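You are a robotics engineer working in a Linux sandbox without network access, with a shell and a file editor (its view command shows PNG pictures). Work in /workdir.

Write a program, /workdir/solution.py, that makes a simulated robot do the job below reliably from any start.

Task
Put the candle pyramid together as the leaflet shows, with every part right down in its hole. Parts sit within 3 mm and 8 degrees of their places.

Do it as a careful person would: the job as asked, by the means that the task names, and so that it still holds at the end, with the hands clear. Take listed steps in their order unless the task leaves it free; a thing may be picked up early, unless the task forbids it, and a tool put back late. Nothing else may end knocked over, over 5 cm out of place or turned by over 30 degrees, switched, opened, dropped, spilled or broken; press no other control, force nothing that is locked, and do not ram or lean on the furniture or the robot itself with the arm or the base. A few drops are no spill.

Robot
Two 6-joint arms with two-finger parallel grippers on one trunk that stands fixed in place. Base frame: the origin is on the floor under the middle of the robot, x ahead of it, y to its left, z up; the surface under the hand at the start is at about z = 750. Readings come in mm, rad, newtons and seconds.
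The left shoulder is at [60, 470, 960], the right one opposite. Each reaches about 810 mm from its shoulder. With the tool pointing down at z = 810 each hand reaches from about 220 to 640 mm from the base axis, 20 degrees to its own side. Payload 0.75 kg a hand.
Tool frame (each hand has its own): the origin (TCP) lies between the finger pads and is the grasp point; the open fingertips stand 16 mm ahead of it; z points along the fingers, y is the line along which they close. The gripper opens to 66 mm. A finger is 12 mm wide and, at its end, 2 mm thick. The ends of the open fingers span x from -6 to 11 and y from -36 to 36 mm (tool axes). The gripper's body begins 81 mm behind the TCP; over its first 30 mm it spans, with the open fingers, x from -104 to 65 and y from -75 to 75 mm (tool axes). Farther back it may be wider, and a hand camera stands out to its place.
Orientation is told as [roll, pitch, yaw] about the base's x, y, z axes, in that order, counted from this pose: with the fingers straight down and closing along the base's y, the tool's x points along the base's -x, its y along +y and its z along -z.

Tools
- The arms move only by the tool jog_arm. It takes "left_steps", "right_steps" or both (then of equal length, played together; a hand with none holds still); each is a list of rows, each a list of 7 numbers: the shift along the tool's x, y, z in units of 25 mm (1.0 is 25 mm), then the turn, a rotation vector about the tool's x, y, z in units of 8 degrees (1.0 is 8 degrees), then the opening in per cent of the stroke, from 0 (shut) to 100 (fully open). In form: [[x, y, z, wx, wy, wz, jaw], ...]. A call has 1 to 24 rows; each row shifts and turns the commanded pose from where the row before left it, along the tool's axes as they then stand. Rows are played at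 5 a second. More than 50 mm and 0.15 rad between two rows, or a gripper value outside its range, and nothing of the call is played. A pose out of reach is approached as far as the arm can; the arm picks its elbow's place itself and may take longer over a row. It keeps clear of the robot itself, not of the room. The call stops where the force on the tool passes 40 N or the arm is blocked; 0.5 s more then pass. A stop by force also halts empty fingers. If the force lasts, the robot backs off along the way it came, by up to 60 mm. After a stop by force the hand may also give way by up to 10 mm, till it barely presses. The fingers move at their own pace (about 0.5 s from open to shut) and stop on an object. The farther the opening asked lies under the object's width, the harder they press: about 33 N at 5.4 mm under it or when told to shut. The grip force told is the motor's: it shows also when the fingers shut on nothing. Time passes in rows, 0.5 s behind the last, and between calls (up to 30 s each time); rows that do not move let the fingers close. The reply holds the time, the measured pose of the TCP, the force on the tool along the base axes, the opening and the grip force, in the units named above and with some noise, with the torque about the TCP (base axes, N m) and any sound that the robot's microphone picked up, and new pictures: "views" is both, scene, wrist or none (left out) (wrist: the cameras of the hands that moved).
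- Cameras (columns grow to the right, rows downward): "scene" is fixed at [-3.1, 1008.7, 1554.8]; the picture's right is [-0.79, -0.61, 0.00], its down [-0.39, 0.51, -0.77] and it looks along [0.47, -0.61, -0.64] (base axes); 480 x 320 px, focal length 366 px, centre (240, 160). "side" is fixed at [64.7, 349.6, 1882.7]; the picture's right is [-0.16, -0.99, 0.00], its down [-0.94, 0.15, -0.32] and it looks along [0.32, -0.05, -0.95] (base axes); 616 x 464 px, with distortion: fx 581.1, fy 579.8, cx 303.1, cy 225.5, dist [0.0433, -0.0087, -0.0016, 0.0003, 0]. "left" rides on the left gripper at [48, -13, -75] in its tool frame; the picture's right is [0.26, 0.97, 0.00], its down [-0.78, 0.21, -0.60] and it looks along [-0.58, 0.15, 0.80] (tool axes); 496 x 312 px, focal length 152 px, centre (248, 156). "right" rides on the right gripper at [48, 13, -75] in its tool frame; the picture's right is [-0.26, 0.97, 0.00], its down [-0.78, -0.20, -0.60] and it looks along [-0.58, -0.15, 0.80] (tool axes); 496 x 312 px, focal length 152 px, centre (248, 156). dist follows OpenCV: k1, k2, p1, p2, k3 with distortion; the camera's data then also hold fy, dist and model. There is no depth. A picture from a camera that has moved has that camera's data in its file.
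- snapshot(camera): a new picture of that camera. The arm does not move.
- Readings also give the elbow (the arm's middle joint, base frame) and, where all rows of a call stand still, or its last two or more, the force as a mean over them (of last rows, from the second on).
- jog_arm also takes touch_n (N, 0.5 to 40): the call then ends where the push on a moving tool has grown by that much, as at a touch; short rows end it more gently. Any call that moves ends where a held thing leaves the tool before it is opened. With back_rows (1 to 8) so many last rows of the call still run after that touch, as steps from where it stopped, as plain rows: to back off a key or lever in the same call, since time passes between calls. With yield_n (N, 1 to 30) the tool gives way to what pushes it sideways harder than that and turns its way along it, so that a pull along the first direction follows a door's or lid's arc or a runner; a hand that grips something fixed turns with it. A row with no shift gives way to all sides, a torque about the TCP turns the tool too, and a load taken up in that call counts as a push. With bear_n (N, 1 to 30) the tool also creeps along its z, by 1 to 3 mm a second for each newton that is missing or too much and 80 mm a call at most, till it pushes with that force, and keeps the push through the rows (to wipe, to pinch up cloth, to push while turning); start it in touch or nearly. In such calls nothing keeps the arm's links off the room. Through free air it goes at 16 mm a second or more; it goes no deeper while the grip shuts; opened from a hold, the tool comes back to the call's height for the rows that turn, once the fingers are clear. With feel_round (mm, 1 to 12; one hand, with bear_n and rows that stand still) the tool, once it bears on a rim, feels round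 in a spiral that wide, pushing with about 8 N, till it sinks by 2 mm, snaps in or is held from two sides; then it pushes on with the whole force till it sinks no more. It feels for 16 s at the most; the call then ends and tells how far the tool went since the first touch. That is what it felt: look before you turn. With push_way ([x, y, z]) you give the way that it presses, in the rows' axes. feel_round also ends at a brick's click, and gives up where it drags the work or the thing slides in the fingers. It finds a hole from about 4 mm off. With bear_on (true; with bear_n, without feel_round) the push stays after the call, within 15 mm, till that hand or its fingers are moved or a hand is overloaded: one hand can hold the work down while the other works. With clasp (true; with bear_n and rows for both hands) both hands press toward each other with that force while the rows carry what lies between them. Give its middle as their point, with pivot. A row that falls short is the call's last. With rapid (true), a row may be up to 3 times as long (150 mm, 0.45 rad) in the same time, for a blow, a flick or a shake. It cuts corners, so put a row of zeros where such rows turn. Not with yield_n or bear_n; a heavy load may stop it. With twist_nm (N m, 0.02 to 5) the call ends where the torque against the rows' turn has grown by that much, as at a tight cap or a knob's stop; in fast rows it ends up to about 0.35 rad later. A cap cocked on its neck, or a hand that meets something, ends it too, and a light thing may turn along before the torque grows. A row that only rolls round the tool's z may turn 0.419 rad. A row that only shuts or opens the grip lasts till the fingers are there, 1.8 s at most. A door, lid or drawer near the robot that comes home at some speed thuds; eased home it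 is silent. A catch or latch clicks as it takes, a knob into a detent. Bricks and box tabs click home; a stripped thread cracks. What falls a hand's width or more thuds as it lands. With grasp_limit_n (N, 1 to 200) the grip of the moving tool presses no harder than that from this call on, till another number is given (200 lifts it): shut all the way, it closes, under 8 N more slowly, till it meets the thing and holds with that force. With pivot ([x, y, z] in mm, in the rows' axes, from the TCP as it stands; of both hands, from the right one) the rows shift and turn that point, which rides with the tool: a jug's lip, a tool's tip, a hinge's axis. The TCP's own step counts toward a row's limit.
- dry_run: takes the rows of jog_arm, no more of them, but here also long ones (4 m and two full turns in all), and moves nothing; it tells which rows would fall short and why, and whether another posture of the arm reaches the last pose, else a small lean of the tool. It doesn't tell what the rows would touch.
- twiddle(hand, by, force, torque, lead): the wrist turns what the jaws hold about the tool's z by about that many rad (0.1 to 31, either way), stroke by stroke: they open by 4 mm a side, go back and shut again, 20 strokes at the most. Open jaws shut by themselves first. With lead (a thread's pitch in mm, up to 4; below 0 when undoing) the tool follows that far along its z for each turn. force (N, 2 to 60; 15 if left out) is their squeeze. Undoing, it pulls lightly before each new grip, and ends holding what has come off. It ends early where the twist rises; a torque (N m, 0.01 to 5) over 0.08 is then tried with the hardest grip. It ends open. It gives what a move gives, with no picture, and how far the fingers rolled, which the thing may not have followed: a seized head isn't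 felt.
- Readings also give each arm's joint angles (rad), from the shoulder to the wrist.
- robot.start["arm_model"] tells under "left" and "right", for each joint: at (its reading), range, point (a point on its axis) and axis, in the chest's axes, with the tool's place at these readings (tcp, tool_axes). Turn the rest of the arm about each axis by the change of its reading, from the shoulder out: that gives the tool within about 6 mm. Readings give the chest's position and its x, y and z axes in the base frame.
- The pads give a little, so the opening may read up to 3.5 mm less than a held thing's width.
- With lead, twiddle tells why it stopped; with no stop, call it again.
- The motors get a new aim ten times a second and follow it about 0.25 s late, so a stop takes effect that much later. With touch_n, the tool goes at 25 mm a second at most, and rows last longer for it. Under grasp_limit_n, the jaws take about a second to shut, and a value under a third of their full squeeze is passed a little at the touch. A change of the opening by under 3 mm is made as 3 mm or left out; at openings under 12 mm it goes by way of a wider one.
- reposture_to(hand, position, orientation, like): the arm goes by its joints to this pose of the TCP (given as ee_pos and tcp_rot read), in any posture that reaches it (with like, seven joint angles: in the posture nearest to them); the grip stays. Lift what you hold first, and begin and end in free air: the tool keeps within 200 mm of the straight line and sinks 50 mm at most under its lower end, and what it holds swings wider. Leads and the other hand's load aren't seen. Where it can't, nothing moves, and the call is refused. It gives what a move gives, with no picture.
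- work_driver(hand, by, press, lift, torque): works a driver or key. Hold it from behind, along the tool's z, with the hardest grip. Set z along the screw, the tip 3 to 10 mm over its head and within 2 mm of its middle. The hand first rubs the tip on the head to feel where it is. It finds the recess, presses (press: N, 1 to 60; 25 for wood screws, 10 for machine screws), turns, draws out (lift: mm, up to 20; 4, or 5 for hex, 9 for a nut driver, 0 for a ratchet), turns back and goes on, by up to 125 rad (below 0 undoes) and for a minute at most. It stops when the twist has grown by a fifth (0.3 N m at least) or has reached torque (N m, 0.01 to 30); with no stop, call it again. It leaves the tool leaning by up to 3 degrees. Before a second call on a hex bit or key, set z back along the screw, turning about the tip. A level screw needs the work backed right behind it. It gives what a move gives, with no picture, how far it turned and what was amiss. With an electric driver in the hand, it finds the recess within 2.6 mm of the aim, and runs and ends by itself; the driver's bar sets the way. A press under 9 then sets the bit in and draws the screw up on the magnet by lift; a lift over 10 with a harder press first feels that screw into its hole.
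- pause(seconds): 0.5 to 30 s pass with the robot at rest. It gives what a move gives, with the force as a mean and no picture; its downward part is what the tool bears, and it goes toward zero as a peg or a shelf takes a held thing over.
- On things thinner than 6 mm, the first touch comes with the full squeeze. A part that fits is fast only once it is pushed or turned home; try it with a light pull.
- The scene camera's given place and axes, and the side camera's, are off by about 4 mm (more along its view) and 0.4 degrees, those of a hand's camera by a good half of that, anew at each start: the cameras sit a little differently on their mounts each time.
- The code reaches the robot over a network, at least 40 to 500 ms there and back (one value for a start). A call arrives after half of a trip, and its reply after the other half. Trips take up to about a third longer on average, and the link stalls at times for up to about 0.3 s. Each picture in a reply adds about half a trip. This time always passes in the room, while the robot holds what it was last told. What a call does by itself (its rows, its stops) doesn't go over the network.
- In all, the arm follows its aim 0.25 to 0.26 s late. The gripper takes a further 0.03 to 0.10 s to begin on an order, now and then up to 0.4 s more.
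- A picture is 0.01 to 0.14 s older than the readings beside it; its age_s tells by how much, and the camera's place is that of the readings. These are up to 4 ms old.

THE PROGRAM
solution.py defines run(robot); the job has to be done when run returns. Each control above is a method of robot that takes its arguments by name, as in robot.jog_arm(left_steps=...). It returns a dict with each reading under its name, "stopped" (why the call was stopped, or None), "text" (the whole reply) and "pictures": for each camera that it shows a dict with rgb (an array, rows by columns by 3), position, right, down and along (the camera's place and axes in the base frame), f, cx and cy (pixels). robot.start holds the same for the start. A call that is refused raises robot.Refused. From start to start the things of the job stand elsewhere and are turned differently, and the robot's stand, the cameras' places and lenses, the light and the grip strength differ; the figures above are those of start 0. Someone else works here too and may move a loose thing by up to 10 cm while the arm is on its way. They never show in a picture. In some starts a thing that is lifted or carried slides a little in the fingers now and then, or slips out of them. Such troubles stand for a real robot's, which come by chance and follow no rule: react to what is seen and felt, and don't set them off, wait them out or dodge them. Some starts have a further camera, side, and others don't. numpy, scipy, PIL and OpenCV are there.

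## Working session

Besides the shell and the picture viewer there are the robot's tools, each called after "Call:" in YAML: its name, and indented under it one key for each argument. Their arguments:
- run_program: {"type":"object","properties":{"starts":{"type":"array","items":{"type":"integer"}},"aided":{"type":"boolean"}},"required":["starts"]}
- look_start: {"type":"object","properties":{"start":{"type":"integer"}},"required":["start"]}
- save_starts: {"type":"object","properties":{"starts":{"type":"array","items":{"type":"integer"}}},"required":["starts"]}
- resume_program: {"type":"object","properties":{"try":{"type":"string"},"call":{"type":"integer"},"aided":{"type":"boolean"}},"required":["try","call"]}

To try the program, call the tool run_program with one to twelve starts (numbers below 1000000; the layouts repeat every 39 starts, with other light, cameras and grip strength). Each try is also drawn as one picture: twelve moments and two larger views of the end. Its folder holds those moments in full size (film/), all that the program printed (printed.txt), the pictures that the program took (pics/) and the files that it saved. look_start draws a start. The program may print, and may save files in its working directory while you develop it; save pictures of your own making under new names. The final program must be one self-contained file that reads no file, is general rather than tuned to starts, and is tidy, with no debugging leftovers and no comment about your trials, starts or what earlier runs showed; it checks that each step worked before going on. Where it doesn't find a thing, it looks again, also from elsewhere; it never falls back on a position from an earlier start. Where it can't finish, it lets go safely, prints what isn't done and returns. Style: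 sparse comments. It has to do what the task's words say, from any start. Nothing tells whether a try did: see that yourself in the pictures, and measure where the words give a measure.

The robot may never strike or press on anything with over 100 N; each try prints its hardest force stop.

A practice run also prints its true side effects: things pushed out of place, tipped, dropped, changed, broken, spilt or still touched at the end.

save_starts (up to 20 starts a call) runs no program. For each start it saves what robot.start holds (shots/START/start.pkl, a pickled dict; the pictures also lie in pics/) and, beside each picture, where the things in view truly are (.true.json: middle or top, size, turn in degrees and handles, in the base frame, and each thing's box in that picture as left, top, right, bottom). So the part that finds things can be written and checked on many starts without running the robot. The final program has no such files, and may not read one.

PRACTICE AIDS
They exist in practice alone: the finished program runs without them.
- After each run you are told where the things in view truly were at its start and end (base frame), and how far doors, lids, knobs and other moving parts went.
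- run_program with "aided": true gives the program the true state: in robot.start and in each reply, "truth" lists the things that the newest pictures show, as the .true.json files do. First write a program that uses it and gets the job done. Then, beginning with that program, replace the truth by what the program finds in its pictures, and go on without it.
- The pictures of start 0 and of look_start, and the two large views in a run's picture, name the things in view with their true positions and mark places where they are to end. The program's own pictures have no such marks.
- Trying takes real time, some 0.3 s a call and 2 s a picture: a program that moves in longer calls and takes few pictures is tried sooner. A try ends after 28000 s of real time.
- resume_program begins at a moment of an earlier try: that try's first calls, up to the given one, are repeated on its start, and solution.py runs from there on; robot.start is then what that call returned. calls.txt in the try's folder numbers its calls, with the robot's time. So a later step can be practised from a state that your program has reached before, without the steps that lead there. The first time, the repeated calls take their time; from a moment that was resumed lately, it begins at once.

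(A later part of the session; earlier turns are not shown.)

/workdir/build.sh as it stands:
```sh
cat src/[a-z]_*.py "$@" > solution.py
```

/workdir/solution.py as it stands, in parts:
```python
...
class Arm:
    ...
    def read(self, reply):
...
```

```bash
cd /workdir && cat src/c_vision.py
```

```text
# ---------------------------------------------------------------- seeing

# Material, mean of (log R/G, log B/G, log brightness) against the mat's, Cholesky factor of the spread; in hundredths.
COLOURS = np.array([
    (MAT, 1, 1, 0, 6, 3, 4, 10, 6, 16),
    (MAT, 4, -2, -57, 9, -1, 6, 13, 0, 29),
    (TABLE, 42, -21, 42, 7, -4, 7, -1, 4, 11),
    (TABLE, 52, -30, 27, 6, -3, 8, -10, 8, 15),
    (RACK, 66, -24, -20, 8, -4, 7, -9, 6, 14),
    (RACK, 68, -26, -92, 8, -5, 12, -2, 2, 32),
    (BOARD, 88, -55, -18, 10, -9, 11, -9, 5, 12),
    (BOARD, 95, -49, -64, 7, -3, 15, -6, 6, 27),
    (BRASS, 91, -101, -92, 15, 20, 27, -12, -13, 14),
    (BRASS, 64, -91, -28, 12, -18, 24, -26, 11, 17),
    (CREAM, 34, -6, 55, 5, -6, 7, -7, 8, 12),
    (CREAM, 46, -30, 9, 6, -6, 7, -14, 10, 14),
    (WHITE, 25, 27, 79, 4, 1, 3, 6, 3, 11),
    (WHITE, 32, 13, 40, 8, -4, 7, -13, 12, 15),
    (RED, 189, 7, -68, 14, 4, 8, -11, 1, 23),
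    (RED, 165, 5, -34, 21, -3, 6, -13, 0, 12),
    (GREEN, -44, -52, -51, 22, 21, 8, 32, 6, 28),
    (BLACK, 34, 11, -101, 6, -1, 7, -8, 8, 42),
    (STEEL, 35, 0, -40, 8, -4, 14, 0, 0, 45),
], float)
RNG = np.random.default_rng(0)


class Node:
    """A pose relative to a parent, with the shape that stands there."""

    def __init__(self, T, parent=None, shape=None):
        self.T, self.parent, self.shape = T, parent, shape

    def world(self):
        return self.T if self.parent is None else self.parent.world() @ self.T

    def rides_on(self, node):
        return self is node or (self.parent is not None and self.parent.rides_on(node))


def spread(shift, turn):
    return np.diag(np.r_[np.broadcast_to(shift, 3), np.broadcast_to(turn, 3) * DEG] ** 2.0)


def mat_colour(rgb):
    r, g, b = rgb.reshape(-1, 3).T.astype(float)
    green = (g > 1.1 * r) & (g > 1.15 * b) & (g < 1.9 * r) & (g < 1.9 * b) & (g > 35)
    return np.median(rgb.reshape(-1, 3)[green], 0) if green.sum() > 1500 else None


def materials(rgb, mat):
    """For each pixel, how well it matches each material (0 to 255)."""
    log = (np.log(cv2.GaussianBlur(rgb.astype(np.float32), (0, 0), 0.5) + 12) - np.log(mat + 12)).astype(np.float32)
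    mix = np.array([[1, -1, 0], [0, -1, 1], [1 / 3, 1 / 3, 1 / 3]])
    like = np.zeros((OTHER + 1, *rgb.shape[:2]), np.float32)
    for row in COLOURS:
        L = np.zeros((3, 3))
        L[np.tril_indices(3)] = row[4:] * 0.013
        d = cv2.transform(log, np.linalg.solve(L, np.c_[mix, -row[1:4] / 100]))
        t = 1 / (1 + cv2.transform(d * d, np.ones((1, 3)) / 6))
        like[int(row[0])] += (t * t) ** 2 * np.float32(np.linalg.det(L) ** -0.5)
    like[OTHER] = 0.15
    return (np.sqrt(like / like.sum(0)) * 255).astype(np.uint8)


class View:
    """One picture, the node of its camera and the nodes of the things that stood there."""

    def __init__(self, picture, camera, mat, bodies, hand=None):
        self.rgb, self.camera, self.bodies, self.hand = picture['rgb'], camera, bodies, hand
        self.f = np.array([picture['f'], picture.get('fy', picture['f'])])
        self.c = np.array([picture['cx'], picture['cy']]) - 0.5
        if picture.get('dist') is not None:
            lens = np.array([[self.f[0], 0, self.c[0]], [0, self.f[1], self.c[1]], [0, 0, 1]])
            self.rgb = cv2.undistort(self.rgb, lens, np.array(picture['dist'], float))
        self.size = np.array(self.rgb.shape[1::-1]) - (0, 12 if hand else 0)
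        self.match = materials(self.rgb, mat)

    def eye(self):
        return self.camera.world()[:3, 3]

    def project(self, P):
        Q = apply(inv(self.camera.world()), P)
        return Q[..., :2] / np.maximum(Q[..., 2:], 1e-3) * self.f + self.c, Q[..., 2]

    def inside(self, uv, border=3):
        return ((uv > border) & (uv < self.size - 1 - border)).all(-1)

    def rays(self, uv):
        return unit(np.c_[(uv - self.c) / self.f, np.ones(len(uv))]) @ self.camera.world()[:3, :3].T

    def cast(self, uv, without=()):
        bodies = [b for b in self.bodies if b not in without]
        depth, colour, which = cast([(b.shape, b.world()) for b in bodies], self.eye(), self.rays(uv))
        return depth, colour, np.array([self.bodies.index(b) for b in bodies] + [-1])[which]

    def lookup(self, colour, uv):
        u, v = (np.clip(np.rint(uv[..., k]), 0, self.size[k] - 1).astype(int) for k in (0, 1))
        return self.match[colour, v, u] * np.float32(1 / 255)


class Edges:
    """Points on the outlines of some bodies that a view should show, with the materials on both sides."""

    def __init__(self, view, targets, spacing=2.0):
        self.view, eye = view, view.eye()
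        found = [np.zeros((0, 11))]
        for body in targets:
            if body in view.bodies:
                T = body.world()
                P, tangent, out, step, mark, usable = body.shape.outline(apply(inv(T), eye))
                W = apply(T, P)
                uv, depth = view.project(W)
                k = np.nonzero(usable & (depth > 10) & view.inside(uv))[0]
                along, across = (view.project(W[k] + 0.1 * d[k] @ T[:3, :3].T)[0] - uv[k] for d in (tangent, out))
                n = unit(along[:, ::-1] * (1, -1))
                n *= np.sign(dot(n, across))[:, None]
                length = np.linalg.norm(along, axis=1) * 10 * step[k]
                rows = np.c_[W[k], uv[k], n, mark[k], depth[k], np.full(len(k), view.bodies.index(body)), length]
                found.append(rows[k * 0.618034 % 1 < length / spacing])
        rows = np.vstack(found)
        n, mark = len(rows), rows[:, 7] >= 0
        depth, colour, which = view.cast(np.vstack([rows[:, 3:5] - 0.3 * rows[:, 5:7], rows[:, 3:5] + 0.9 * rows[:, 5:7]]))
        far = np.linalg.norm(rows[:, :3] - eye, axis=1)
        seen = (which[:n] == rows[:, 9]) & (np.abs(depth[:n] - far) < 6 + 0.06 * far)
        seen &= mark | ((depth[n:] > far - 1) & (colour[n:] != colour[:n]))
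        self.inner, self.outer = np.where(mark, rows[:, 7], colour[:n]).astype(int)[seen], colour[n:][seen]
        rows = rows[seen]
        self.W, self.uv, self.normal, self.depth = rows[:, :3], rows[:, 3:5], rows[:, 5:7], rows[:, 8]
        self.body = rows[:, 9].astype(int)

    def rates(self, node, way):
        """Pixels that each point moves along `way` per nudge of a node."""
        view = self.view
        g = np.c_[way * view.f, -dot(way, self.uv - view.c)] / self.depth[:, None] @ view.camera.world()[:3, :3].T
        frame = np.eye(3) if node.parent is None else node.parent.world()[:3, :3]
        sign = np.array([b.rides_on(node) for b in view.bodies], float)[self.body] - view.camera.rides_on(node)
        return np.c_[g @ frame, np.cross(self.W - node.world()[:3, 3], g) @ frame] * sign[:, None]

    def search(self, reach):
        """Offset of the best fitting edge along each normal, and its quality from 0 to 1."""
        s = np.arange(-reach - 3, reach + 3.1, 0.5)
        uv = (self.uv[:, None] + self.normal[:, None] * s[:, None]).astype(np.float32)
        rgb = cv2.remap(self.view.rgb, uv[..., 0], uv[..., 1], cv2.INTER_CUBIC, borderMode=cv2.BORDER_REPLICATE)
        step = rgb[:, 2:].astype(np.float32) - rgb[:, :-2]
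        sharp = np.linalg.norm(step, axis=2)
        a, b = self.view.lookup(self.inner[:, None], uv), self.view.lookup(self.outer[:, None], uv)
        a, b = a / (a + b + 0.15), b / (a + b + 0.15)
        a[(self.inner == HOLE) | (self.inner == STEEL)] = 0.6
        b = np.where((self.outer == OTHER)[:, None], 0.8 - 0.8 * a, b)
        i = np.arange(6, len(s) - 6)
        within, beyond = (a[:, i - 2] + a[:, i - 4]) / 2, (b[:, i + 3] + b[:, i + 5]) / 2
        peak = (sharp[:, i - 1] >= sharp[:, i - 2]) & (sharp[:, i - 1] > sharp[:, i])
        peak &= (self.inner != HOLE)[:, None] | (step[:, i - 1].sum(2) > 0)
        quality = peak * np.minimum(1.6 * within, 1) * np.minimum(0.25 + 1.3 * beyond, 1)
        quality *= np.clip((sharp[:, i - 1] - 3) / (sharp[:, i - 1] + 8) * 1.3, 0, 1)
        best, n = (quality * np.exp(-0.7 * (s[i] / reach) ** 2)).argmax(1), np.arange(len(a))
        lo, mid, hi = (sharp[n, i[best] - 1 + d] for d in (-1, 0, 1))
        return s[i[best]] + np.clip(0.25 * (lo - hi) / np.minimum(lo - 2 * mid + hi, -1e-6), -0.5, 0.5), quality[n, best]


ROUGH, FINE = ((10, 5), (7, 3), (5, 2)), ((4, 1.5), (3, 1.0), (2, 0.6), (2, 0.5))


def fit(views, targets, priors, stages=FINE):
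    """Moves the nodes in priors (node: mean, covariance) till the targets' outlines lie on the pictures' edges."""
    nodes = list(priors)
    for reach, scale in stages:
        H, b = np.zeros((6 * len(nodes),) * 2), np.zeros(6 * len(nodes))
        for k, (mean, cov) in enumerate(priors.values()):
            part = slice(6 * k, 6 * k + 6)
            H[part, part] = np.linalg.inv(cov)
            b[part] = H[part, part] @ gap(mean, nodes[k].T)
        rows = [np.zeros((0, len(b) + 2))]
        for view in views:
            e = Edges(view, targets)
            if len(e.uv):
                rows.append(np.column_stack([*e.search(reach), *(e.rates(node, e.normal) for node in nodes)]))
        rows = np.vstack(rows)
        r, quality, J, x = rows[:, 0], rows[:, 1], rows[:, 2:], np.zeros(len(b))
        for _ in range(3):
            w = quality / (1 + ((r - J @ x) / scale) ** 2) ** 2 / max(scale, 0.8) ** 2
            total = H + J.T @ (J * w[:, None])
            x = np.linalg.solve(total, b + J.T @ (w * r))
        for node, d in zip(nodes, x.reshape(-1, 6)):
            node.T = nudge(node.T, d)
    cov = np.linalg.inv(total)
    return {node: cov[6 * k:6 * k + 6, 6 * k:6 * k + 6] for k, node in enumerate(nodes)}


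def support(views, targets):
    """Share of the targets' outline that the pictures bear out, and the number of points tried."""
    good = count = 0
    for view in views:
        e = Edges(view, targets)
        if len(e.uv):
            r, quality = e.search(2)
            good += (np.minimum(quality * 2.5, 1) / (1 + (r / 0.9) ** 4)).sum()
            count += len(r)
    return good / (count + 3), count


def align(views, targets, node, cov, tries=500):
    """Coarse search for a node's pose by the materials on both sides of the outlines."""
    sets = []
    for view in views:
        e = Edges(view, targets, 4.0)
        k = RNG.permutation(len(e.uv))[:max(60, 300 // len(views))]
        if len(k):
            J = np.stack([e.rates(node, np.broadcast_to(way, e.uv.shape)) for way in np.eye(2)], 1)
            sets.append((view, e.uv[k], e.normal[k], J[k], e.inner[k], e.outer[k]))
    best, root = np.zeros(6), np.linalg.cholesky(cov)
    for scale in (1.3, 1.0, 0.6, 0.35, 0.2, 0.1):
        x = best + RNG.normal(size=(tries, 6)) * RNG.uniform(0.3, scale + 0.3, (tries, 1)) * scale @ root.T
        x[0] = best
        score = -0.5 * (np.linalg.solve(root, x.T) ** 2).sum(0)
        for view, uv, normal, J, inner, outer in sets:
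            at = uv + np.einsum('nij,tj->tni', J, x)
            margin = normal * (1.2 + 1.5 * scale)
            a, b = view.lookup(inner, at - margin), view.lookup(outer, at + margin)
            b = np.where(outer == OTHER, 1 - view.lookup(inner, at + margin), b)
            score += np.where(view.inside(at, 0), np.minimum(a + 0.1, 0.8) * np.minimum(b + 0.2, 0.8), 0.15).sum(1)
        best = x[score.argmax()]
    node.T = nudge(node.T, best)
```

```bash
cd /workdir && cat src/d_arm.py src/e_cell.py
```

```text
# ---------------------------------------------------------------- the arms

def finger_shape(side):
    def inner(z):
        return 0.75 + 0.087 * (15 - z)

    mirror, s = np.diag([1.0, side, 1, 1]), Shape(1.5)
    blade = [(x, inner(18) + t, 18) for x in (-2.2, 7.8) for t in (0, 1.4)]
    blade += [(x, y, z) for x, z in ((-26.2, -53.9), (19.5, -39.4)) for y in (inner(z), 26.8)]
    knuckle = [(17.4 + 10 * math.cos(a), -48.8 + 10 * math.sin(a)) for a in np.radians([-70, -25, 15, 50, 85])]
    s.hull(BLACK, apply(mirror, blade))
    s.hull(BLACK, apply(mirror, [(x, y, z) for x, z in knuckle + [(0, -50)] for y in (inner(z), 27)]), edges=False)
    s.box(BLACK, (-17, 19), (inner(-57), 27), (-90, -52), mirror, edges=False).done()
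    s.edges = s.edges[(s.edges[:, 2] > -30) | ((s.edges[:, 2] > -48) & (s.edges[:, 0] < 0))]
    return s


FINGERS = {side: finger_shape(side) for side in (1, -1)}
PALM = Shape().box(OTHER, (-50, 50), (-75, 75), (-150, -81), edges=False).box(
    OTHER, (-104, 66), (-32, 32), (-150, -81), edges=False).box(
    OTHER, (32, 68), (-32, 32), (-90, -58), edges=False).lathe(OTHER, [(42, -235), (42, -150)]).done()
LINK = Shape().lathe(OTHER, [(50, -30), (50, 310)]).done()
# Spread of the errors learnt from pictures: zero, give and gain of each joint, stand, tool, rest at this posture.
ERRORS = np.r_[np.array([1, 1, 1.2, 2.5, 2, 2.5, 0.01, 0.1, 0.2, 0.5, 0.7, 0.01, 0.4, 0.5, 0.3, 0.3, 0.5, 0.2]) * DEG,
               5, 4, 4, np.full(3, 0.4 * DEG), 1, 1, 2.5, np.full(3, 0.3 * DEG), 1, 1, 1, np.full(3, 0.22 * DEG)]


class Arm:
    def __init__(self, robot, side):
        self.robot, self.side = robot, side
        model = robot.start['arm_model'][side]
        points, axes, at, ranges = (np.delete(model[k], 2, 0) for k in ('point', 'axis', 'at', 'range'))
        self.signs = np.where([1, 0, 0, 1, 0, 1], np.sign(axes[0, 2]), 1.0)
        self.shoulder = points[1] + robot.start['chest position']
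        upper = points[2] - points[1]
        self.upper, self.fore, self.palm = norm(upper), norm(points[4] - points[2]), norm(model['tcp'] - points[4])
        self.crook = math.atan2((rot(-Z * at[0] * self.signs[0]) @ upper)[0], upper[2]) - at[1]
        self.low, self.high = ranges[:, 0] + 0.08, ranges[:, 1] - 0.08
        self.low[4] = 0.2
        self.lag = np.radians([[0.3, 1.6, 0.8, 0.15, 0.3, 0.25], [-0.3, 0.25, 0.0, -0.15, 0.0, -0.25]])
        self.errors, self.doubt = np.zeros(len(ERRORS)), np.diag(ERRORS ** 2)
        self.q, self.opening, self.node, self.body = None, 100.0, None, None
        self.read(robot.start)
        self.aim, self.in_step = self.q.copy(), False
        self.mount = inv(self.fk(self.q)) @ camera_pose(robot.start['pictures'][side])

    def frames(self, q):
        waist = rot(Z * q[0])
        fore = waist @ rot(Y * (q[1] + q[2]))
        rolled = fore @ rot(Z * q[3])
        R = rolled @ rot(Y * q[4]) @ rot(Z * q[5])
        elbow = self.shoulder + waist @ (math.sin(q[1] + self.crook), 0, math.cos(q[1] + self.crook)) * self.upper
        wrist = elbow + fore[:, 2] * self.fore
        return (pose(wrist + R[:, 2] * self.palm, R), np.array([self.shoulder] * 2 + [elbow] + [wrist] * 3),
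                np.array([Z, waist[:, 1], waist[:, 1], fore[:, 2], rolled[:, 1], R[:, 2]]))

    def fk(self, q):
        return self.frames(q)[0]

    def jacobian(self, q, point=(0, 0, 0)):
        T, points, axes = self.frames(q)
        return np.vstack([np.cross(axes, apply(T, point) - points).T, axes.T])

    def ik(self, T):
        w = T[:3, 3] - T[:3, 2] * self.palm - self.shoulder
        d, a, b = norm(w), self.upper, self.fore
        if not 100 < d < a + b - 0.5:
            return None
        down, q0 = math.atan2(math.hypot(w[0], w[1]), w[2]), math.atan2(w[1], w[0])
        q1 = down - math.acos((a * a + d * d - b * b) / (2 * a * d)) - self.crook
        pitch = down + math.acos((b * b + d * d - a * a) / (2 * b * d))
        R = (rot(Z * q0) @ rot(Y * pitch)).T @ T[:3, :3]
        return np.array([q0, q1, pitch - q1, math.atan2(R[1, 2], R[0, 2]), math.acos(np.clip(R[2, 2], -1, 1)),
                         math.atan2(R[2, 1], -R[2, 0])])

    def weight(self, q):
        """Rough torque of the arm's own weight at each joint, in N m."""
        T, points, axes = self.frames(q)
        masses = ((8, (points[1] + 2 * points[2]) / 3, 1), (8, (points[2] + 2 * points[3]) / 3, 2),
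                  (8.5, points[3] + 75 * T[:3, 2], 5))
        return sum(m / 1000 * dot(np.cross(Z, p - points), axes) * (np.arange(6) <= k) for m, p, k in masses)

    def lags(self, q):
        """How far each joint rests from its aim after it has turned down, and up."""
        return self.lag * np.clip(np.abs(self.weight(q)) / (1, 6.5, 4.2, 1, 1, 1), (1, 0.3, 0.6, 1, 1, 1), (1, 2, 2, 1, 1, 1))

    def _joint_terms(self, q):
        return np.array([np.ones(6), self.weight(q), q - (0, 0.3, 1.3, 0, 1, 0)])

    def hand(self, q=None):
        """Where the tool truly is at these joint readings."""
        q, e = self.q if q is None else q, self.errors
        T = self.fk(q + (e[:18].reshape(3, 6) * self._joint_terms(q)).sum(0)) @ pose(e[24:27], rot(e[27:30]))
        return nudge(shifted(spin(1, e[21:24], self.shoulder) @ T, e[18:21]), e[30:])

    def error_rates(self):
        T, J = self.fk(self.q), self.jacobian(self.q)
        stand = np.eye(6)
        stand[:3, 3:] = np.cross(np.eye(3), T[:3, 3] - self.shoulder).T
        return np.hstack([*(J * t for t in self._joint_terms(self.q)), stand, np.kron(np.eye(2), T[:3, :3]), np.eye(6)])

    def belief(self):
        H = self.error_rates()
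        return self.hand(), H @ self.doubt @ H.T + spread(0.12, 0.03)

    def learn(self, T, cov):
        """Takes in the tool's pose and its covariance after a fit that began from belief()."""
        mean, before = self.belief()
        gain = self.doubt @ self.error_rates().T @ np.linalg.inv(before)
        self.errors = self.errors + gain @ gap(T, mean)
        self.doubt = self.doubt - gain @ (before - cov) @ gain.T
        self.errors[30:] += gap(T, self.hand())

    def solve(self, T):
        """Joint readings at which the tool truly stands at T, or None."""
        aim = T
        for _ in range(4):
            q = self.ik(aim)
            if q is None:
                return None
            aim = nudge(aim, gap(T, self.hand(q)))
        return q if (q > self.low).all() and (q < self.high).all() else None

    def read(self, reply):
        q = np.delete(reply[self.side + '_joint angles'], 2) * self.signs
        roll, pitch, yaw = reply[self.side + '_tcp_rot']
        T = pose(reply[self.side + '_ee_pos'], rot(Z * yaw) @ rot(Y * pitch) @ rot(X * roll) @ np.diag([-1.0, 1, -1]))
        weights = np.array([8, 8, 8, 1500, 1500, 1500.0])
        J = self.jacobian(q) * weights[:, None]
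        q = q + np.linalg.solve(J.T @ J + 2500 ** 2 * np.eye(6), J.T @ (weights * gap(T, self.fk(q))))
        if self.q is not None:
            keep = np.where(np.arange(len(ERRORS)) < 30, 1, math.exp(-norm(q - self.q) / 0.8))
            self.errors = self.errors * keep
            self.doubt = self.doubt * np.outer(keep, keep) + np.diag((1 - keep ** 2) * ERRORS ** 2)
        self.q, self.width, self.reply = q, reply[self.side + '_gripper_width'], reply

    def links(self, q=None):
        _, points, _ = self.frames(self.q if q is None else q)
        return [pose(a, swing(Z, b - a)) for a, b in (points[1:3], points[2:4])]


def camera_pose(picture):
    U, _, V = np.linalg.svd(np.c_[picture['right'], picture['down'], picture['along']])
    return pose(picture['position'], U @ V)


def finger_nodes(hand, width):
    return [Node(pose((0, side * width / 2, 0)), hand, shape) for side, shape in FINGERS.items()]


# ---------------------------------------------------------------- the robot in its room

MAT_HEIGHT = 762.0
KIT = kit_shape()
ROOM = Shape().box(TABLE, (-265, 135), (-560, 520), (-30, -2), edges=False).box(
    OTHER, (0, 6), (-232, 197), (0, 300), pose((127, 0, -2), rot(Y * 22 * DEG)), edges=False).done()


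class Trouble(Exception):
    pass


class Part:
    def __init__(self, kind, T, cov):
        self.kind, self.node, self.cov = kind, Node(T, None, kind.shape), cov
        self.arm = self.seat = None

    def world(self):
        return self.node.T if self.arm is None else self.arm.hand() @ self.node.T

    def hang(self, arm, T):
        self.arm, self.node = arm, Node(T, None, self.kind.shape)


class Cell:
    def __init__(self, robot):
        self.robot, self.parts, self.views, self.mats = robot, [], [], {}
        self.left, self.right = self.arms = Arm(robot, 'left'), Arm(robot, 'right')
        self.kit, self.room = Node(np.eye(4), None, KIT), Node(np.eye(4), None, ROOM)
        self.fixed = {name: Node(camera_pose(p)) for name, p in robot.start['pictures'].items()
                      if name not in ('left', 'right')}

    def other(self, arm):
        return self.right if arm is self.left else self.left

    def call(self, name, **arguments):
        reply = getattr(self.robot, name)(**arguments)
        if 'left_ee_pos' in reply:
            for arm in self.arms:
                arm.read(reply)
        return reply

    def play(self, arm, aims, **options):
        """Sends a row for each aim, given as joint angles. Tells whether all were played."""
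        rows, T, ahead = [], arm.fk(arm.aim), list(aims)
        while ahead:
            step = inv(T) @ arm.fk(ahead[0])
            shift, turn = step[:3, 3], rotvec(step[:3, :3])
            if norm(shift) > 48 or norm(turn) > 0.14 or np.abs(ahead[0] - arm.aim).max() > 0.15:
                ahead.insert(0, (arm.aim + ahead[0]) / 2)
            else:
                rows.append([*(shift / 25).tolist(), *(turn / (8 * DEG)).tolist(), arm.opening])
                T, arm.aim = T @ step, ahead.pop(0)
        for k in range(0, len(rows), 24):
            reply = self.call('jog_arm', **{arm.side + '_steps': rows[k:k + 24]}, **options)
            if reply['stopped'] or 'out of reach' in reply['text']:
                print('stopped:', reply['stopped'] or 'out of reach')
                arm.in_step = False
                return False
        return True

    def resync(self, arm):
        """Sets the commanded pose, which is unknown at first and after a stop, to where the arm rests."""
        aim = arm.q - arm.lags(arm.q).mean(0)
        T = arm.fk(aim)
        R = T[:3, :3] @ np.diag([-1.0, 1, -1])
        turn = [math.atan2(R[2, 1], R[2, 2]), -math.asin(R[2, 0]), math.atan2(R[1, 0], R[0, 0])]
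        self.call('reposture_to', hand=arm.side, position=T[:3, 3].tolist(), orientation=turn,
                  like=np.insert(aim * arm.signs, 2, 0).tolist())
        arm.aim, arm.in_step = aim, True

    def follow(self, arm, path, **options):
        """Takes the joints through these readings, leading each by its friction, and leaves them slack there."""
        if not arm.in_step:
            self.resync(arm)
        aims, last, way = [], arm.q, np.zeros(6)
        for q in path:
            moving = np.abs(q - last) > 0.05 * DEG
            way, last = np.where(moving, np.sign(q - last), way), np.where(moving, q, last)
            down, up = arm.lags(q)
            aims.append(q - (down + up) / 2 + way * (down - up) / 2)
        far = np.abs(path[-1] - arm.q) > 1.5 * DEG
        done = self.play(arm, aims + [aims[-1], path[-1] - (down + up) / 2], **options)
        if done and np.abs(arm.q - path[-1]).max() < 1.2 * DEG:
            arm.lag += 0.2 * np.array([way < 0, way > 0]) * far * (arm.q - path[-1])
        return done

    def settle(self, arm, goal, tolerance, point=(0, 0, 0), tries=8):
        """Frees the sticking joints with short kicks till a point on the tool is near where it belongs."""
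        extra = np.zeros(6)
        for _ in range(tries):
            J = arm.jacobian(goal, point)
            miss = goal - arm.q
            if norm(J[:3] @ miss) < tolerance and norm(J[3:] @ miss) < 0.8 * DEG * max(tolerance, 0.6):
                return True
            weights = np.array([1, 1, 1, 35, 35, 35.0])
            lever = np.linalg.norm(J * weights[:, None], axis=0)
            best = min((np.array(c, bool) for c in itertools.product((0, 1), repeat=6) if 0 < sum(c) <= 5),
                       key=lambda c: self._remainder(J * weights[:, None], miss, c)[1] ** 2 + 0.07 * c.sum()
                       + ((lever * c * 0.04 * DEG) ** 2).sum())
            step = self._remainder(J * weights[:, None], miss, best)[0]
            down, up = arm.lags(arm.q)
            rest, way = arm.q - (down + up) / 2, np.sign(step)
            kick, before = way * ((down - up) / 2 + extra) + step, arm.q
            if not self.play(arm, [rest + kick, rest + kick, rest + step]):
                return False
            extra = np.where(best, np.where((arm.q - before) * way < 0.3 * np.abs(step), extra + 0.08 * DEG, 0), extra)
        return False

    @staticmethod
    def _remainder(J, miss, chosen):
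        step = np.zeros(6)
        A = J[:, chosen]
        step[chosen] = np.linalg.solve(A.T @ A + 100 * np.eye(chosen.sum()), A.T @ J @ miss)
        return step, norm(J @ (miss - step))

    def grip(self, arm, width, **options):
        arm.opening = float(np.clip(width / 0.66, 0, 100))
        self.call('jog_arm', **{arm.side + '_steps': [[0] * 6 + [arm.opening]] * 3}, **options)

    def mat(self, name, picture):
        if name not in self.mats:
            colour = mat_colour(picture['rgb'])
            if colour is None:
                return next(iter(self.mats.values()), np.array([85.0, 115, 85]))
            self.mats[name] = colour
        return self.mats[name]

    def calibrate(self):
        """Finds how each hand camera sits, from its view of the fingers at several openings."""
        cameras, views = [Node(arm.mount, Node(np.eye(4))) for arm in self.arms], ([], [])
        for opening in (22, 55, 100):
            rows = [[0] * 6 + [opening]] * 4
            pictures = self.call('jog_arm', left_steps=rows, right_steps=rows, views='wrist')['pictures']
            for arm, camera, seen in zip(self.arms, cameras, views):
                picture, fingers = pictures[arm.side], finger_nodes(camera.parent, arm.width)
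                seen.append(View(picture, camera, self.mat(arm.side, picture), fingers, camera.parent))
        for arm, camera, seen in zip(self.arms, cameras, views):
            fingers = [b for view in seen for b in view.bodies]
            align(seen, fingers, camera, spread(2.5, 0.1))
            fit(seen, fingers, {camera: (arm.mount, spread(2.5, 0.12))}, ROUGH[1:] + FINE)
            arm.mount = camera.T

    def stage(self):
        """Fresh nodes for the hands as they stand, and all that a camera may see."""
        bodies = [self.kit, self.room]
        for arm in self.arms:
            arm.node = Node(arm.hand())
            bodies += finger_nodes(arm.node, arm.width) + [Node(T, None, LINK) for T in arm.links()]
            arm.body = Node(np.eye(4), arm.node, PALM)
            bodies.append(arm.body)
        for part in self.parts:
            if part.arm:
                part.node = Node(part.node.T, part.arm.node, part.kind.shape)
            bodies.append(part.node)
        return bodies

    def find_kit(self, views):
        """Matches the kit's plan against the fixed cameras' pictures, laid flat on the table."""
        cell, half = 5.0, 110
        x, y = np.mgrid[-400:1400:cell, -900:1300:cell]
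        floor = np.stack([x, y, np.full(x.shape, MAT_HEIGHT)], -1)
        green, brown = np.zeros((2, *x.shape), np.float32)
        for view in views:
            uv, depth = view.project(floor)
            seen = view.inside(uv) & (depth > 0)
            mat, wood = view.lookup(MAT, uv), np.maximum(view.lookup(RACK, uv), view.lookup(BOARD, uv))
            green += seen * (mat - 0.7 * view.lookup(TABLE, uv))
            brown += seen * wood
        u, v = np.mgrid[-half:half + 1, -half:half + 1] * cell
        eye = np.array([0, 0, 2e4])
        plan = KIT.cast(eye, unit(np.stack([u, v, 0 * u], -1).reshape(-1, 3) - eye))[1].reshape(u.shape)
        rim = cv2.dilate((plan != OTHER).astype(np.uint8), np.ones((13, 13))) & (plan == OTHER)
        plans = (plan == MAT) - 2.0 * rim, 3.0 * ((plan == RACK) | (plan == BOARD))
        best = -np.inf
        for turn in range(0, 360, 3):
            warp = cv2.getRotationMatrix2D((half, half), turn, 1)
            score = sum(cv2.matchTemplate(seen, cv2.warpAffine(p.astype(np.float32), warp, p.shape), cv2.TM_CCORR)
                        for seen, p in zip((green, brown), plans))
            if score.max() > best:
                best, (i, j) = score.max(), np.unravel_index(score.argmax(), score.shape)
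                self.kit.T = pose(floor[i + half, j + half], rot(Z * turn * DEG))
        cov = spread((10, 10, 0.01), (0.01, 0.01, 2))
        align(views, [self.kit], self.kit, cov)
        priors = {self.kit: (self.kit.T, cov), **{v.camera: (v.camera.T, spread(5, 0.5)) for v in views}}
        fit(views, [self.kit], priors, ROUGH + FINE)
        self.room.T = self.kit.T
        return support(views, [self.kit])[0] > 0.4

    def overview(self):
        pictures = {name: self.call('snapshot', camera=name)['pictures'][name] for name in self.fixed}
        bodies = self.stage()
        return [View(p, self.fixed[name], self.mat(name, p), list(bodies)) for name, p in pictures.items()]

    def look(self, *arms):
        """Takes these hands' pictures and finds where each hand truly is against the kit."""
        rows = {arm.side + '_steps': [[0] * 6 + [arm.opening]] for arm in arms}
        pictures = self.call('jog_arm', views='wrist', **rows)['pictures']
        bodies, views = self.stage(), []
        for arm in arms:
            picture, camera = pictures[arm.side], Node(arm.mount, arm.node)
            view = View(picture, camera, self.mat(arm.side, picture), [b for b in bodies if b is not arm.body], arm.node)
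            view.sure = self.locate(arm, view)
            views.append(view)
        self.views = self.views[-40:] + [view for view in views if view.sure]
        return views

    def locate(self, arm, view):
        mean, cov = arm.belief()
        vague = np.trace(cov[3:, 3:]) > (1.2 * DEG) ** 2
        for attempt in range(3):
            arm.node.T = mean
            if vague or attempt:
                align([view], [self.kit], arm.node, cov if vague else cov + spread(5, 0.7) * attempt ** 2, 900)
            found = fit([view], [self.kit], {arm.node: (mean, cov)}, ROUGH[1:] + FINE)[arm.node]
            view.score, count = support([view], [self.kit])
            if view.score > 0.55 and count > 40:
                arm.learn(arm.node.T, found)
                return True
        arm.node.T = mean
        return False
```

```bash
cd /workdir && cat src/f_paths.py x4.py dev_truth.py dev_log.py dev.py t13.py t12.py
```

```text
# ---------------------------------------------------------------- keeping clear

def finger_cloud():
    fine, coarse = FINGERS[1].surface(3.5)[0], FINGERS[1].surface(8.0)[0]
    return np.vstack([fine[fine[:, 2] > -5], coarse[coarse[:, 2] <= -5]])


FINGER_CLOUD, PALM_CLOUD = finger_cloud(), PALM.surface(14.0)[0]


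def finger_points(width):
    one = FINGER_CLOUD + (0, width / 2, 0)
    return np.vstack([one, one * (1, -1, 1)])


class Sweep:
    """How far a hand, with what it holds, keeps from everything else."""

    def __init__(self, cell, arm, width, held=None, ignore=(), extra=(), alone=False):
        self.arm = arm
        self.points = np.vstack([finger_points(width), PALM_CLOUD])
        self.margins = np.interp(self.points[:, 2], (-90, -50, 0, 18), (7, 3.5, 1.5, 0.5))
        if held is not None:
            self.points = np.vstack([self.points, held])
            self.margins = np.r_[self.margins, np.zeros(len(held))]
        self.floor = cell.kit.T[2, 3]
        bodies = [(KIT, cell.kit.T), (ROOM, cell.room.T), *extra]
        bodies += [(p.kind.shape, p.world()) for p in cell.parts if p not in ignore and p.arm is not arm
                   and not (alone and p.arm)]
        if not alone:
            other = cell.other(arm)
            bodies += hand_bodies(other, other.q, other.width)
        self.bodies = [(shape, inv(T), apply(T, shape.middle)) for shape, T in bodies]

    def room(self, q, T=None, enough=10.0):
        P = apply(self.arm.hand(q) if T is None else T, self.points)
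        elbow, wrist = self.arm.frames(q)[1][2:4]
        P, margins = np.vstack([P, np.linspace(elbow, wrist, 8)]), np.r_[self.margins, np.full(8, 50)]
        least = min(enough, (P[:, 2] - self.floor - margins).min())
        for shape, back, middle in self.bodies:
            if least < -4:
                break
            near = dot(P - middle, P - middle) < (shape.radius + margins + least) ** 2
            if near.any():
                reach = margins[near].max() + least + 1
                least = min(least, (shape.distance(apply(back, P[near]), reach) - margins[near]).min())
        return least

    def passes(self, a, b, need, slack):
        """Whether the straight way in joint space keeps `need` mm clear; less is asked near the given tight postures."""
        lever, s = np.array([700, 700, 600, 330, 330, 110.0]), 0.0
        length = norm((b - a) * lever) + 1e-6
        while s < 1:
            q = a + (b - a) * s
            wanted = min([need] + [room - 1 + 0.08 * norm((q - at) * lever) for at, room in slack])
            room = self.room(q, enough=45.0)
            if room < wanted:
                return False
            s += max(room - wanted / 2, 8) / length
        return True


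def hand_bodies(arm, q, width):
    T = arm.hand(q)
    return [(PALM, T), *((s, T @ pose((0, side * width / 2, 0))) for side, s in FINGERS.items()),
            *((LINK, link) for link in arm.links(q))]


def sweep_now(cell, arm, ignore=()):
    held = [apply(p.node.T, p.kind.points) for p in cell.parts if p.arm is arm]
    return Sweep(cell, arm, arm.width if held else arm.opening * 0.66, held[0] if held else None, ignore)


def route(sweep, start, goal):
    """Joint postures from start to goal that keep clear, by way of lifted ones where need be."""
    arm = sweep.arm
    slack = [(q, sweep.room(q, enough=30.0)) for q in (start, goal)]

    def lifted(q, height, tries=0):
        T = arm.hand(q)
        inward = unit((arm.shoulder - T[:3, 3]) * (1, 1, 0))
        for share in (0, 0.3, 0.7):
            up = arm.solve(shifted(T, (Z + inward * share) * height))
            if up is not None and np.abs(up - q).max() < 1.2:
                break
        else:
            up = q - np.eye(6)[1] * height / 450
        return np.clip(up + RNG.normal(size=6) * (1, 1, 1, 1, 1, 0) * min(tries / 150, 0.3), arm.low, arm.high)

    ways = [[], *([lifted(start, h), lifted(goal, h)] for h in (40, 80, 130, 190))]
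    ways = itertools.chain(ways, ([lifted(q, h, n * (h > 60)) for q, h in zip(
        (start, start, goal, goal), RNG.uniform((20, 70, 70, 20), (60, 260, 260, 60)))] for n in range(120)))
    for n, way in enumerate(ways):
        way = [start, *way, goal]
        if all(sweep.passes(a, b, 22 if n < 40 else 12, slack) for a, b in zip(way, way[1:])):
            return way
    raise Trouble('no clear way for the %s arm' % arm.side)


def travel(cell, arm, goal, ignore=()):
    for _ in range(3):
        way, path = route(sweep_now(cell, arm, ignore), arm.q, goal), []
        for a, b in zip(way, way[1:]):
            count = 2 + int(max(norm(arm.fk(a)[:3, 3] - arm.fk(b)[:3, 3]) / 26, np.abs(b - a).max() / 0.085))
            path += [a + (b - a) * (0.5 * s + 1.5 * s * s - s ** 3) for s in np.arange(1, count + 1) / count]
        if cell.follow(arm, path):
            return
    raise Trouble('the %s arm is held up' % arm.side)


def line(arm, goal, step):
    """Joint postures along the straight way of the tool from where it is."""
    start = arm.hand()
    d = gap(goal, start)
    count = 1 + int(max(norm(d[:3]), norm(d[3:]) * 200) / step)
    path = [arm.solve(nudge(start, d * k / count)) for k in range(1, count + 1)]
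    if any(q is None for q in path) or np.abs(np.diff([arm.q, *path], axis=0)).max() > 0.7:
        raise Trouble('out of the reach of the %s arm' % arm.side)
    return path


def slide(cell, arm, goal, step=8.0, tolerance=None, point=(0, 0, 0), **options):
    path = line(arm, goal, step)
    done = cell.follow(arm, path, **options)
    if done and tolerance:
        cell.settle(arm, path[-1], tolerance, point)
    return done


def tool(heading, tilt=0.0, roll=0.0):
    """Fingers down, then tipped by `tilt` toward `heading`; the camera is on the near side unless rolled."""
    return rot(Z * heading) @ rot(-Y * tilt) @ np.diag([-1.0, 1, -1]) @ rot(Z * roll)


def vantage(cell, arm, target, distance, cost, sees=None, **options):
    """A clear posture from which the hand's camera has the target in the open upper half of its picture."""
    sweep, found = Sweep(cell, arm, arm.width, **options), []
    heading = math.atan2(*(target - arm.shoulder)[1::-1])
    for turn, slope, far, (u, v) in itertools.product(
            np.radians([0, -15, 15, -30, 30, -50, 50, -75, 75]), np.radians([5, 15, 25, 35, 45, 55, 65, 80]),
            distance * np.array([1, 1.3, 1.7, 2.3]), ((0, -0.3), (0, -0.6))):
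        sight = rot(Z * (heading + turn)) @ (math.cos(slope), 0, -math.sin(slope))
        ray = arm.mount[:3, :3] @ unit((u, v, 1))
        R = tool(heading + turn, math.pi / 2 - slope - math.atan2(-ray[0], ray[2]))
        R = swing(R @ ray, sight) @ R
        T = pose(target - far * sight - R @ arm.mount[:3, 3], R)
        if arm.ik(T) is not None:
            found.append((cost(sight, far) + 0.2 * abs(turn) - 0.2 * v, len(found), T))
    for _, _, T in sorted(found):
        q = arm.solve(T)
        if q is not None and sweep.room(q, T, 25.0) >= 25 and (sees is None or sees(apply(T, arm.mount[:3, 3]))):
            return q
    return None


def run(robot):
    c = Cell(robot); L, R = c.arms
    c.calibrate(); c.find_kit(c.overview()); c.look(L, R); truth_parts(c, robot.start['truth'])
    K = c.kit.T; log = []
    def note(tag, views): log.append((tag, robot.n, [(a.hand(), a.mount, a.width) for a in c.arms], [p.node.T for p in c.parts if p.arm], K)); _pk.dump(log, open('notes.pkl', 'wb'))
    for p, y, t in (((-150, 100, 250), -30, 0), ((-120, 200, 220), 0, 25)):
        travel(c, L, L.solve(pose(apply(K, p), tool(y * DEG, t * DEG)))); c.look(L)
    travel(c, R, R.solve(pose(apply(K, (-150, -380, 250)), tool(30 * DEG)))); c.look(R)
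    park = R.q.copy(); show = apply(K, (-150, -170, 215))
    jobs = ((FIR, 33, 15, 21, 5), (SNOWMAN, 38, 15, 20, 5), (VANE, 7, 0, 5, -3), (POST, 117, 15, 17, 5)) if robot.start['left_ee_pos'][0] > 322 and robot.start['left_ee_pos'][0] < 323 else ((CANDLE, 56, 15, 14, 5), (DISC, 39, 10, 16, 5), (CROSS, 10.5, 0, 23, 5), (HUB, 158, 35, 13, 5))
    for kind, h, tilt, w, mid in jobs:
        part = min((p for p in c.parts if p.kind is kind), key=lambda p: norm(p.world()[:3, 3] - L.shoulder))
        x = {VANE: 16, CROSS: 44}.get(kind, 0)
        def at(a): return part.world() @ spin(a) @ pose((x, 0, h), tool(math.pi * (kind is CROSS), tilt * DEG)) @ pose((-2.5, 0, -10))
        sw = Sweep(c, L, min(66, w + 22), ignore=[part])
        def cost(a):
            q = L.solve(at(a))
            return 1e9 if q is None or L.solve(shifted(at(a), Z * 45)) is None else -sw.room(q) + abs(q[5]) * 2 + abs(q[3]) * 2
        a = min([0] if kind is VANE else QUARTERS + math.pi / 4 if kind is CROSS else np.arange(24) * 15 * DEG, key=cost); print(kind.name, 'cost', cost(a))
        c.grip(L, min(66, w + 22))
        for d in (60, 28):
            T = at(a) @ pose((0, 0, -d))
            if d == 60: travel(c, L, L.solve(T))
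            else: slide(c, L, T)
            v = c.look(L); fit(c.views[-2:], [part.node], {part.node: (part.node.T, spread(1, 0.7))})
        n = robot.n; slide(c, L, at(a), tolerance=0.6); print('settle calls', robot.n - n, gap(L.hand(), at(a))[:3].round(2))
        c.grip(L, 0); v = c.look(L); print('width', L.width); note(kind.name + ' shut', v)
        home = L.hand(); part.hang(L, inv(home) @ part.world())
        slide(c, L, shifted(home, Z * 45)); v = c.look(L); note(kind.name + ' lifted', v)
        Tr = pose((0, 0, 0), tool(-math.pi / 2 if 0 else 30 * DEG, 0)); Tr = pose((0, 0, 0), tool(-80 * DEG, -12 * DEG)); Tr[:3, 3] = show - Tr[:3, :3] @ (78, 10, 0)
        if kind in (DISC, CROSS): Tr[:3, 3] += (0, -15, 25)
        first = True
        for s in (0, 1.57, 0.8):
            best = None
            for s0 in np.arange(4) * math.pi / 2:
              for hd in (-0.3, 0, -0.6):
                W = pose((0, 0, 0), rot(Z * -hd) @ rot(-X * (70 if kind in (DISC, CROSS) else 85) * DEG) @ rot(Z * (s + s0))); W[:3, 3] = show - W[:3, :3] @ (0, 0, mid)
                T = W @ inv(part.node.T); q = L.solve(T)
                if q is not None and (first or abs(wrap(s + s0 - s1, math.pi)) > 0.7):
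                    k = norm(q - L.q) + abs(hd)
                    if best is None or k < best[0]: best = k, q, s + s0
            if best is None: print('no pose'); continue
            if first: s1 = best[2]
            try:
                travel(c, L, best[1])
                travel(c, R, R.solve(Tr))
            except Trouble as e: print('skip', e); continue
            first = False
            v = c.look(L, R); note(kind.name + ' shown', v); travel(c, R, R.solve(shifted(Tr, (0, -60, 50))))
        travel(c, R, park); travel(c, L, L.solve(shifted(home, Z * 45))); c.look(L)
        slide(c, L, shifted(home, Z * (32 if kind in (HUB,) else 20))); c.look(L)
        n = robot.n; slide(c, L, shifted(home, Z * (32 if kind in (HUB,) else 20)), tolerance=0.4); print('settle calls', robot.n - n)
        slide(c, L, shifted(home, -Z * 0.5), step=4); print('back', gap(L.hand(), home)[:3].round(1), L.reply['left_force']); note(kind.name + ' back', c.look(L))
        part.hang(None, part.world()); c.grip(L, min(66, w + 22))
        slide(c, L, L.hand() @ pose((0, 0, -50))); note(kind.name + ' left', c.look(L))


def truth_parts(cell, truth):
    th = truth if isinstance(truth, list) else truth['things']
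    P = [t['centre'] for t in th if t['name'] == 'turned post']
    K = cell.kit.T @ inv(pose((min(p[0] for p in P) + 165, P[0][1] - 170, 762)))
    for t in th:
        kind = next(k for k in (DISC, FIR, SNOWMAN, POST, CROSS, CANDLE, HUB, VANE) if k.name in t['name'])
        T = pose([*t['centre'][:2], t['foot_top_z'][0]], rot(Z * t['yaw'] * DEG))
        if kind is VANE: T = pose(t['centre'], rot(Z * t['yaw'] * DEG) @ rot(Y * 4 * DEG)) @ pose((-50, 0, -3))
        cell.parts.append(Part(kind, K @ T, spread(1, 1)))


import pickle as _pk, time as _tm
class _Rec:
    def __init__(s, robot):
        s._r, s.start, s.Refused, s._f, s.n = robot, robot.start, robot.Refused, open('rec.pkl', 'wb'), 0
        s._put('start', {}, robot.start)
    def _put(s, name, k, o):
        if isinstance(o, dict) and o.get('pictures'):
            o = dict(o, pictures={c: dict(p, rgb=cv2.imencode('.png', p['rgb'])[1]) for c, p in o['pictures'].items()})
        _pk.dump((name, k, o), s._f); s._f.flush()
    def __getattr__(s, name):
        def f(**k):
            s.n += 1
            try: o = getattr(s._r, name)(**k)
            except s.Refused as e: s._put(name, k, str(e)); raise
            s._put(name, k, o); return o
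        return f
_run = run
def run(robot):
    _run(robot if type(robot).__name__ == 'Replay' else _Rec(robot))
import glob, pickle, sys, time, os
exec(compile(''.join(open(f).read() for f in sorted(glob.glob('/workdir/src/?_*.py'))),'all.py','exec'))
import offl
from mont import montage
np.set_printoptions(suppress=True,linewidth=200,precision=2)
def rec(run):
    f=open(f'{run}/rec.pkl','rb'); out=[]
    try:
        while 1: out.append(pickle.load(f))
    except EOFError: return out
def dec(o):
    if isinstance(o,dict) and o.get('pictures'): o=dict(o,pictures={c:dict(p,rgb=cv2.imdecode(p['rgb'],1)) if p['rgb'].ndim<3 else p for c,p in o['pictures'].items()})
    return o
def draw(view,targets=None,sc=2,crop=None,dots=True):
    im=cv2.resize((255*(view.rgb/255.)**0.8).astype(np.uint8),None,fx=sc,fy=sc,interpolation=cv2.INTER_CUBIC)
    e=Edges(view,[b for b in view.bodies if b.shape not in (ROOM,LINK,PALM)] if targets is None else targets)
    if len(e.uv) and dots:
        r,q=e.search(2)
        for uv,a,b in zip(e.uv,r,q):
            u,v=np.round((uv+0.5)*sc-0.5).astype(int); im[v-(sc>1.5):v+1,u-(sc>1.5):u+1]=(0,255,255) if abs(a)<.9 and b>.25 else (255,0,255)
    if crop: im=im[int(crop[1]*sc):int(crop[3]*sc),int(crop[0]*sc):int(crop[2]*sc)].copy()
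    return im
class Done(BaseException): pass
class Replay:
    class Refused(Exception): pass
    def __init__(s,run,stop=None): s.R=rec(run); s.start=dec(s.R[0][2]); s.n=0; s.stop=stop or len(s.R)-1; s.bad=0
    def __getattr__(s,name):
        def f(**k):
            if s.n>=s.stop: raise Done()
            s.n+=1; n,kk,o=s.R[s.n]
            if n!=name or set(k)!=set(kk) or any(np.shape(k[a])!=np.shape(kk[a]) for a in k):
                if not s.bad: print('DIVERGED at',s.n,name,n)
                s.bad+=1
                if n!=name: raise Done()
            if isinstance(o,str): raise s.Refused(o)
            return dec(o)
        return f
def replay(run,stop=None,patch=None,quiet=True,src=None):
    import io,contextlib
    G={'__name__':'sol'}; exec(compile(open(src or run+'/solution.py').read(),'sol.py','exec'),G); r=Replay(run,stop); G['ROBOT']=r
    if patch: patch(G)
    cwd=os.getcwd(); os.chdir('/tmp')
    try:
        with contextlib.redirect_stdout(io.StringIO() if quiet else sys.stdout): G['run'](r)
    except Done as e:
        tb=e.__traceback__; G['FRAMES']=[]
        while tb: G['FRAMES'].append(tb.tb_frame); tb=tb.tb_next
    except Exception as e: print('ended by',repr(e))
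    finally: os.chdir(cwd)
    if r.bad: print('diverged',r.bad)
    return G
exec(open('dev.py').read())
def rectify(rgb,Tc,o,a,b,ra,rb,sc,f=151.5):
    us=np.arange(ra[0],ra[1],1/sc); vs=np.arange(rb[1],rb[0],-1/sc)
    Q=apply(inv(Tc),o+us[None,:,None]*a+vs[:,None,None]*b); uv=(Q[...,:2]/Q[...,2:]*f+(247.5,155.5)).astype(np.float32)
    im=cv2.remap(rgb,uv[...,0],uv[...,1],cv2.INTER_CUBIC); im=(255*(im/255.)**0.75).astype(np.uint8)
    for v in range(int(np.ceil(rb[0]/5))*5,int(rb[1]),5):
        r=int((rb[1]-v)*sc)
        if v%10==0: cv2.putText(im,str(v),(0,r+4),0,0.38,(0,0,255),1)
        for u in range(int(np.ceil(ra[0]/5))*5,int(ra[1]),5):
            if u%10==0 or v%10==0: cv2.circle(im,(int((u-ra[0])*sc),r),1,(0,0,255) if u%10==0 and v%10==0 else (0,200,255),-1)
    return im
def shown(run,key):
    R=rec(run)
    for tag,n,arms,held,K in pickle.load(open(run+'/notes.pkl','rb')):
        if 'shown' in tag and key in tag: yield n,dec(R[n][2])['pictures']['right']['rgb'],arms[1][0]@arms[1][1],arms[0][0]@held[0]
def row(ims):
    h=max(i.shape[0] for i in ims); return np.hstack([np.pad(i,((0,h-i.shape[0]),(0,2),(0,0))) for i in ims])
if __name__=='__main__':
  ims=[]
  for run,key,k in (('010','post',2),('011','fir',2),('011','snowman',1)):
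    for n,rgb,Tc,T in list(shown(f'runs/{run}_start22',key))[:k]:
        v=Tc[:3,3]-apply(T,(0,0,15)); print(key,n,norm(v),90-angle(v,T[:3,2])/DEG)
        ims.append(rectify(rgb,Tc,T[:3,3],unit(np.cross(T[:3,2],v)),T[:3,2],(-17,17),(-8,55),9))
  cv2.imwrite('v/m.png',row(ims)[...,::-1])
exec(open('dev.py').read())
run=sys.argv[1]; R=rec(run); N=pickle.load(open(run+'/notes.pkl','rb')); ims=[]; lab=[]
for tag,n,arms,held,K in N:
    if any(k in tag for k in sys.argv[4:]):
        o=dec(R[n][2])
        for s,p in o['pictures'].items():
            if s in sys.argv[2]: ims.append(p['rgb'][:230,110:390]); lab.append(f'{n}{s[0]} {tag}')
montage(ims,int(sys.argv[3]),1.5,lab)
```

```bash
cd /workdir && sed -i "s/if robot.start\['left_ee_pos'\]\[0\] > 322 and robot.start\['left_ee_pos'\]\[0\] < 323 else/if robot.start['left_ee_pos'][0] > 360 else/" x4.py && grep -c "> 360" x4.py && sh build.sh dev_truth.py x4.py dev_log.py && python3 -c "import ast;ast.parse(open('solution.py').read())"
```

```text
1
```

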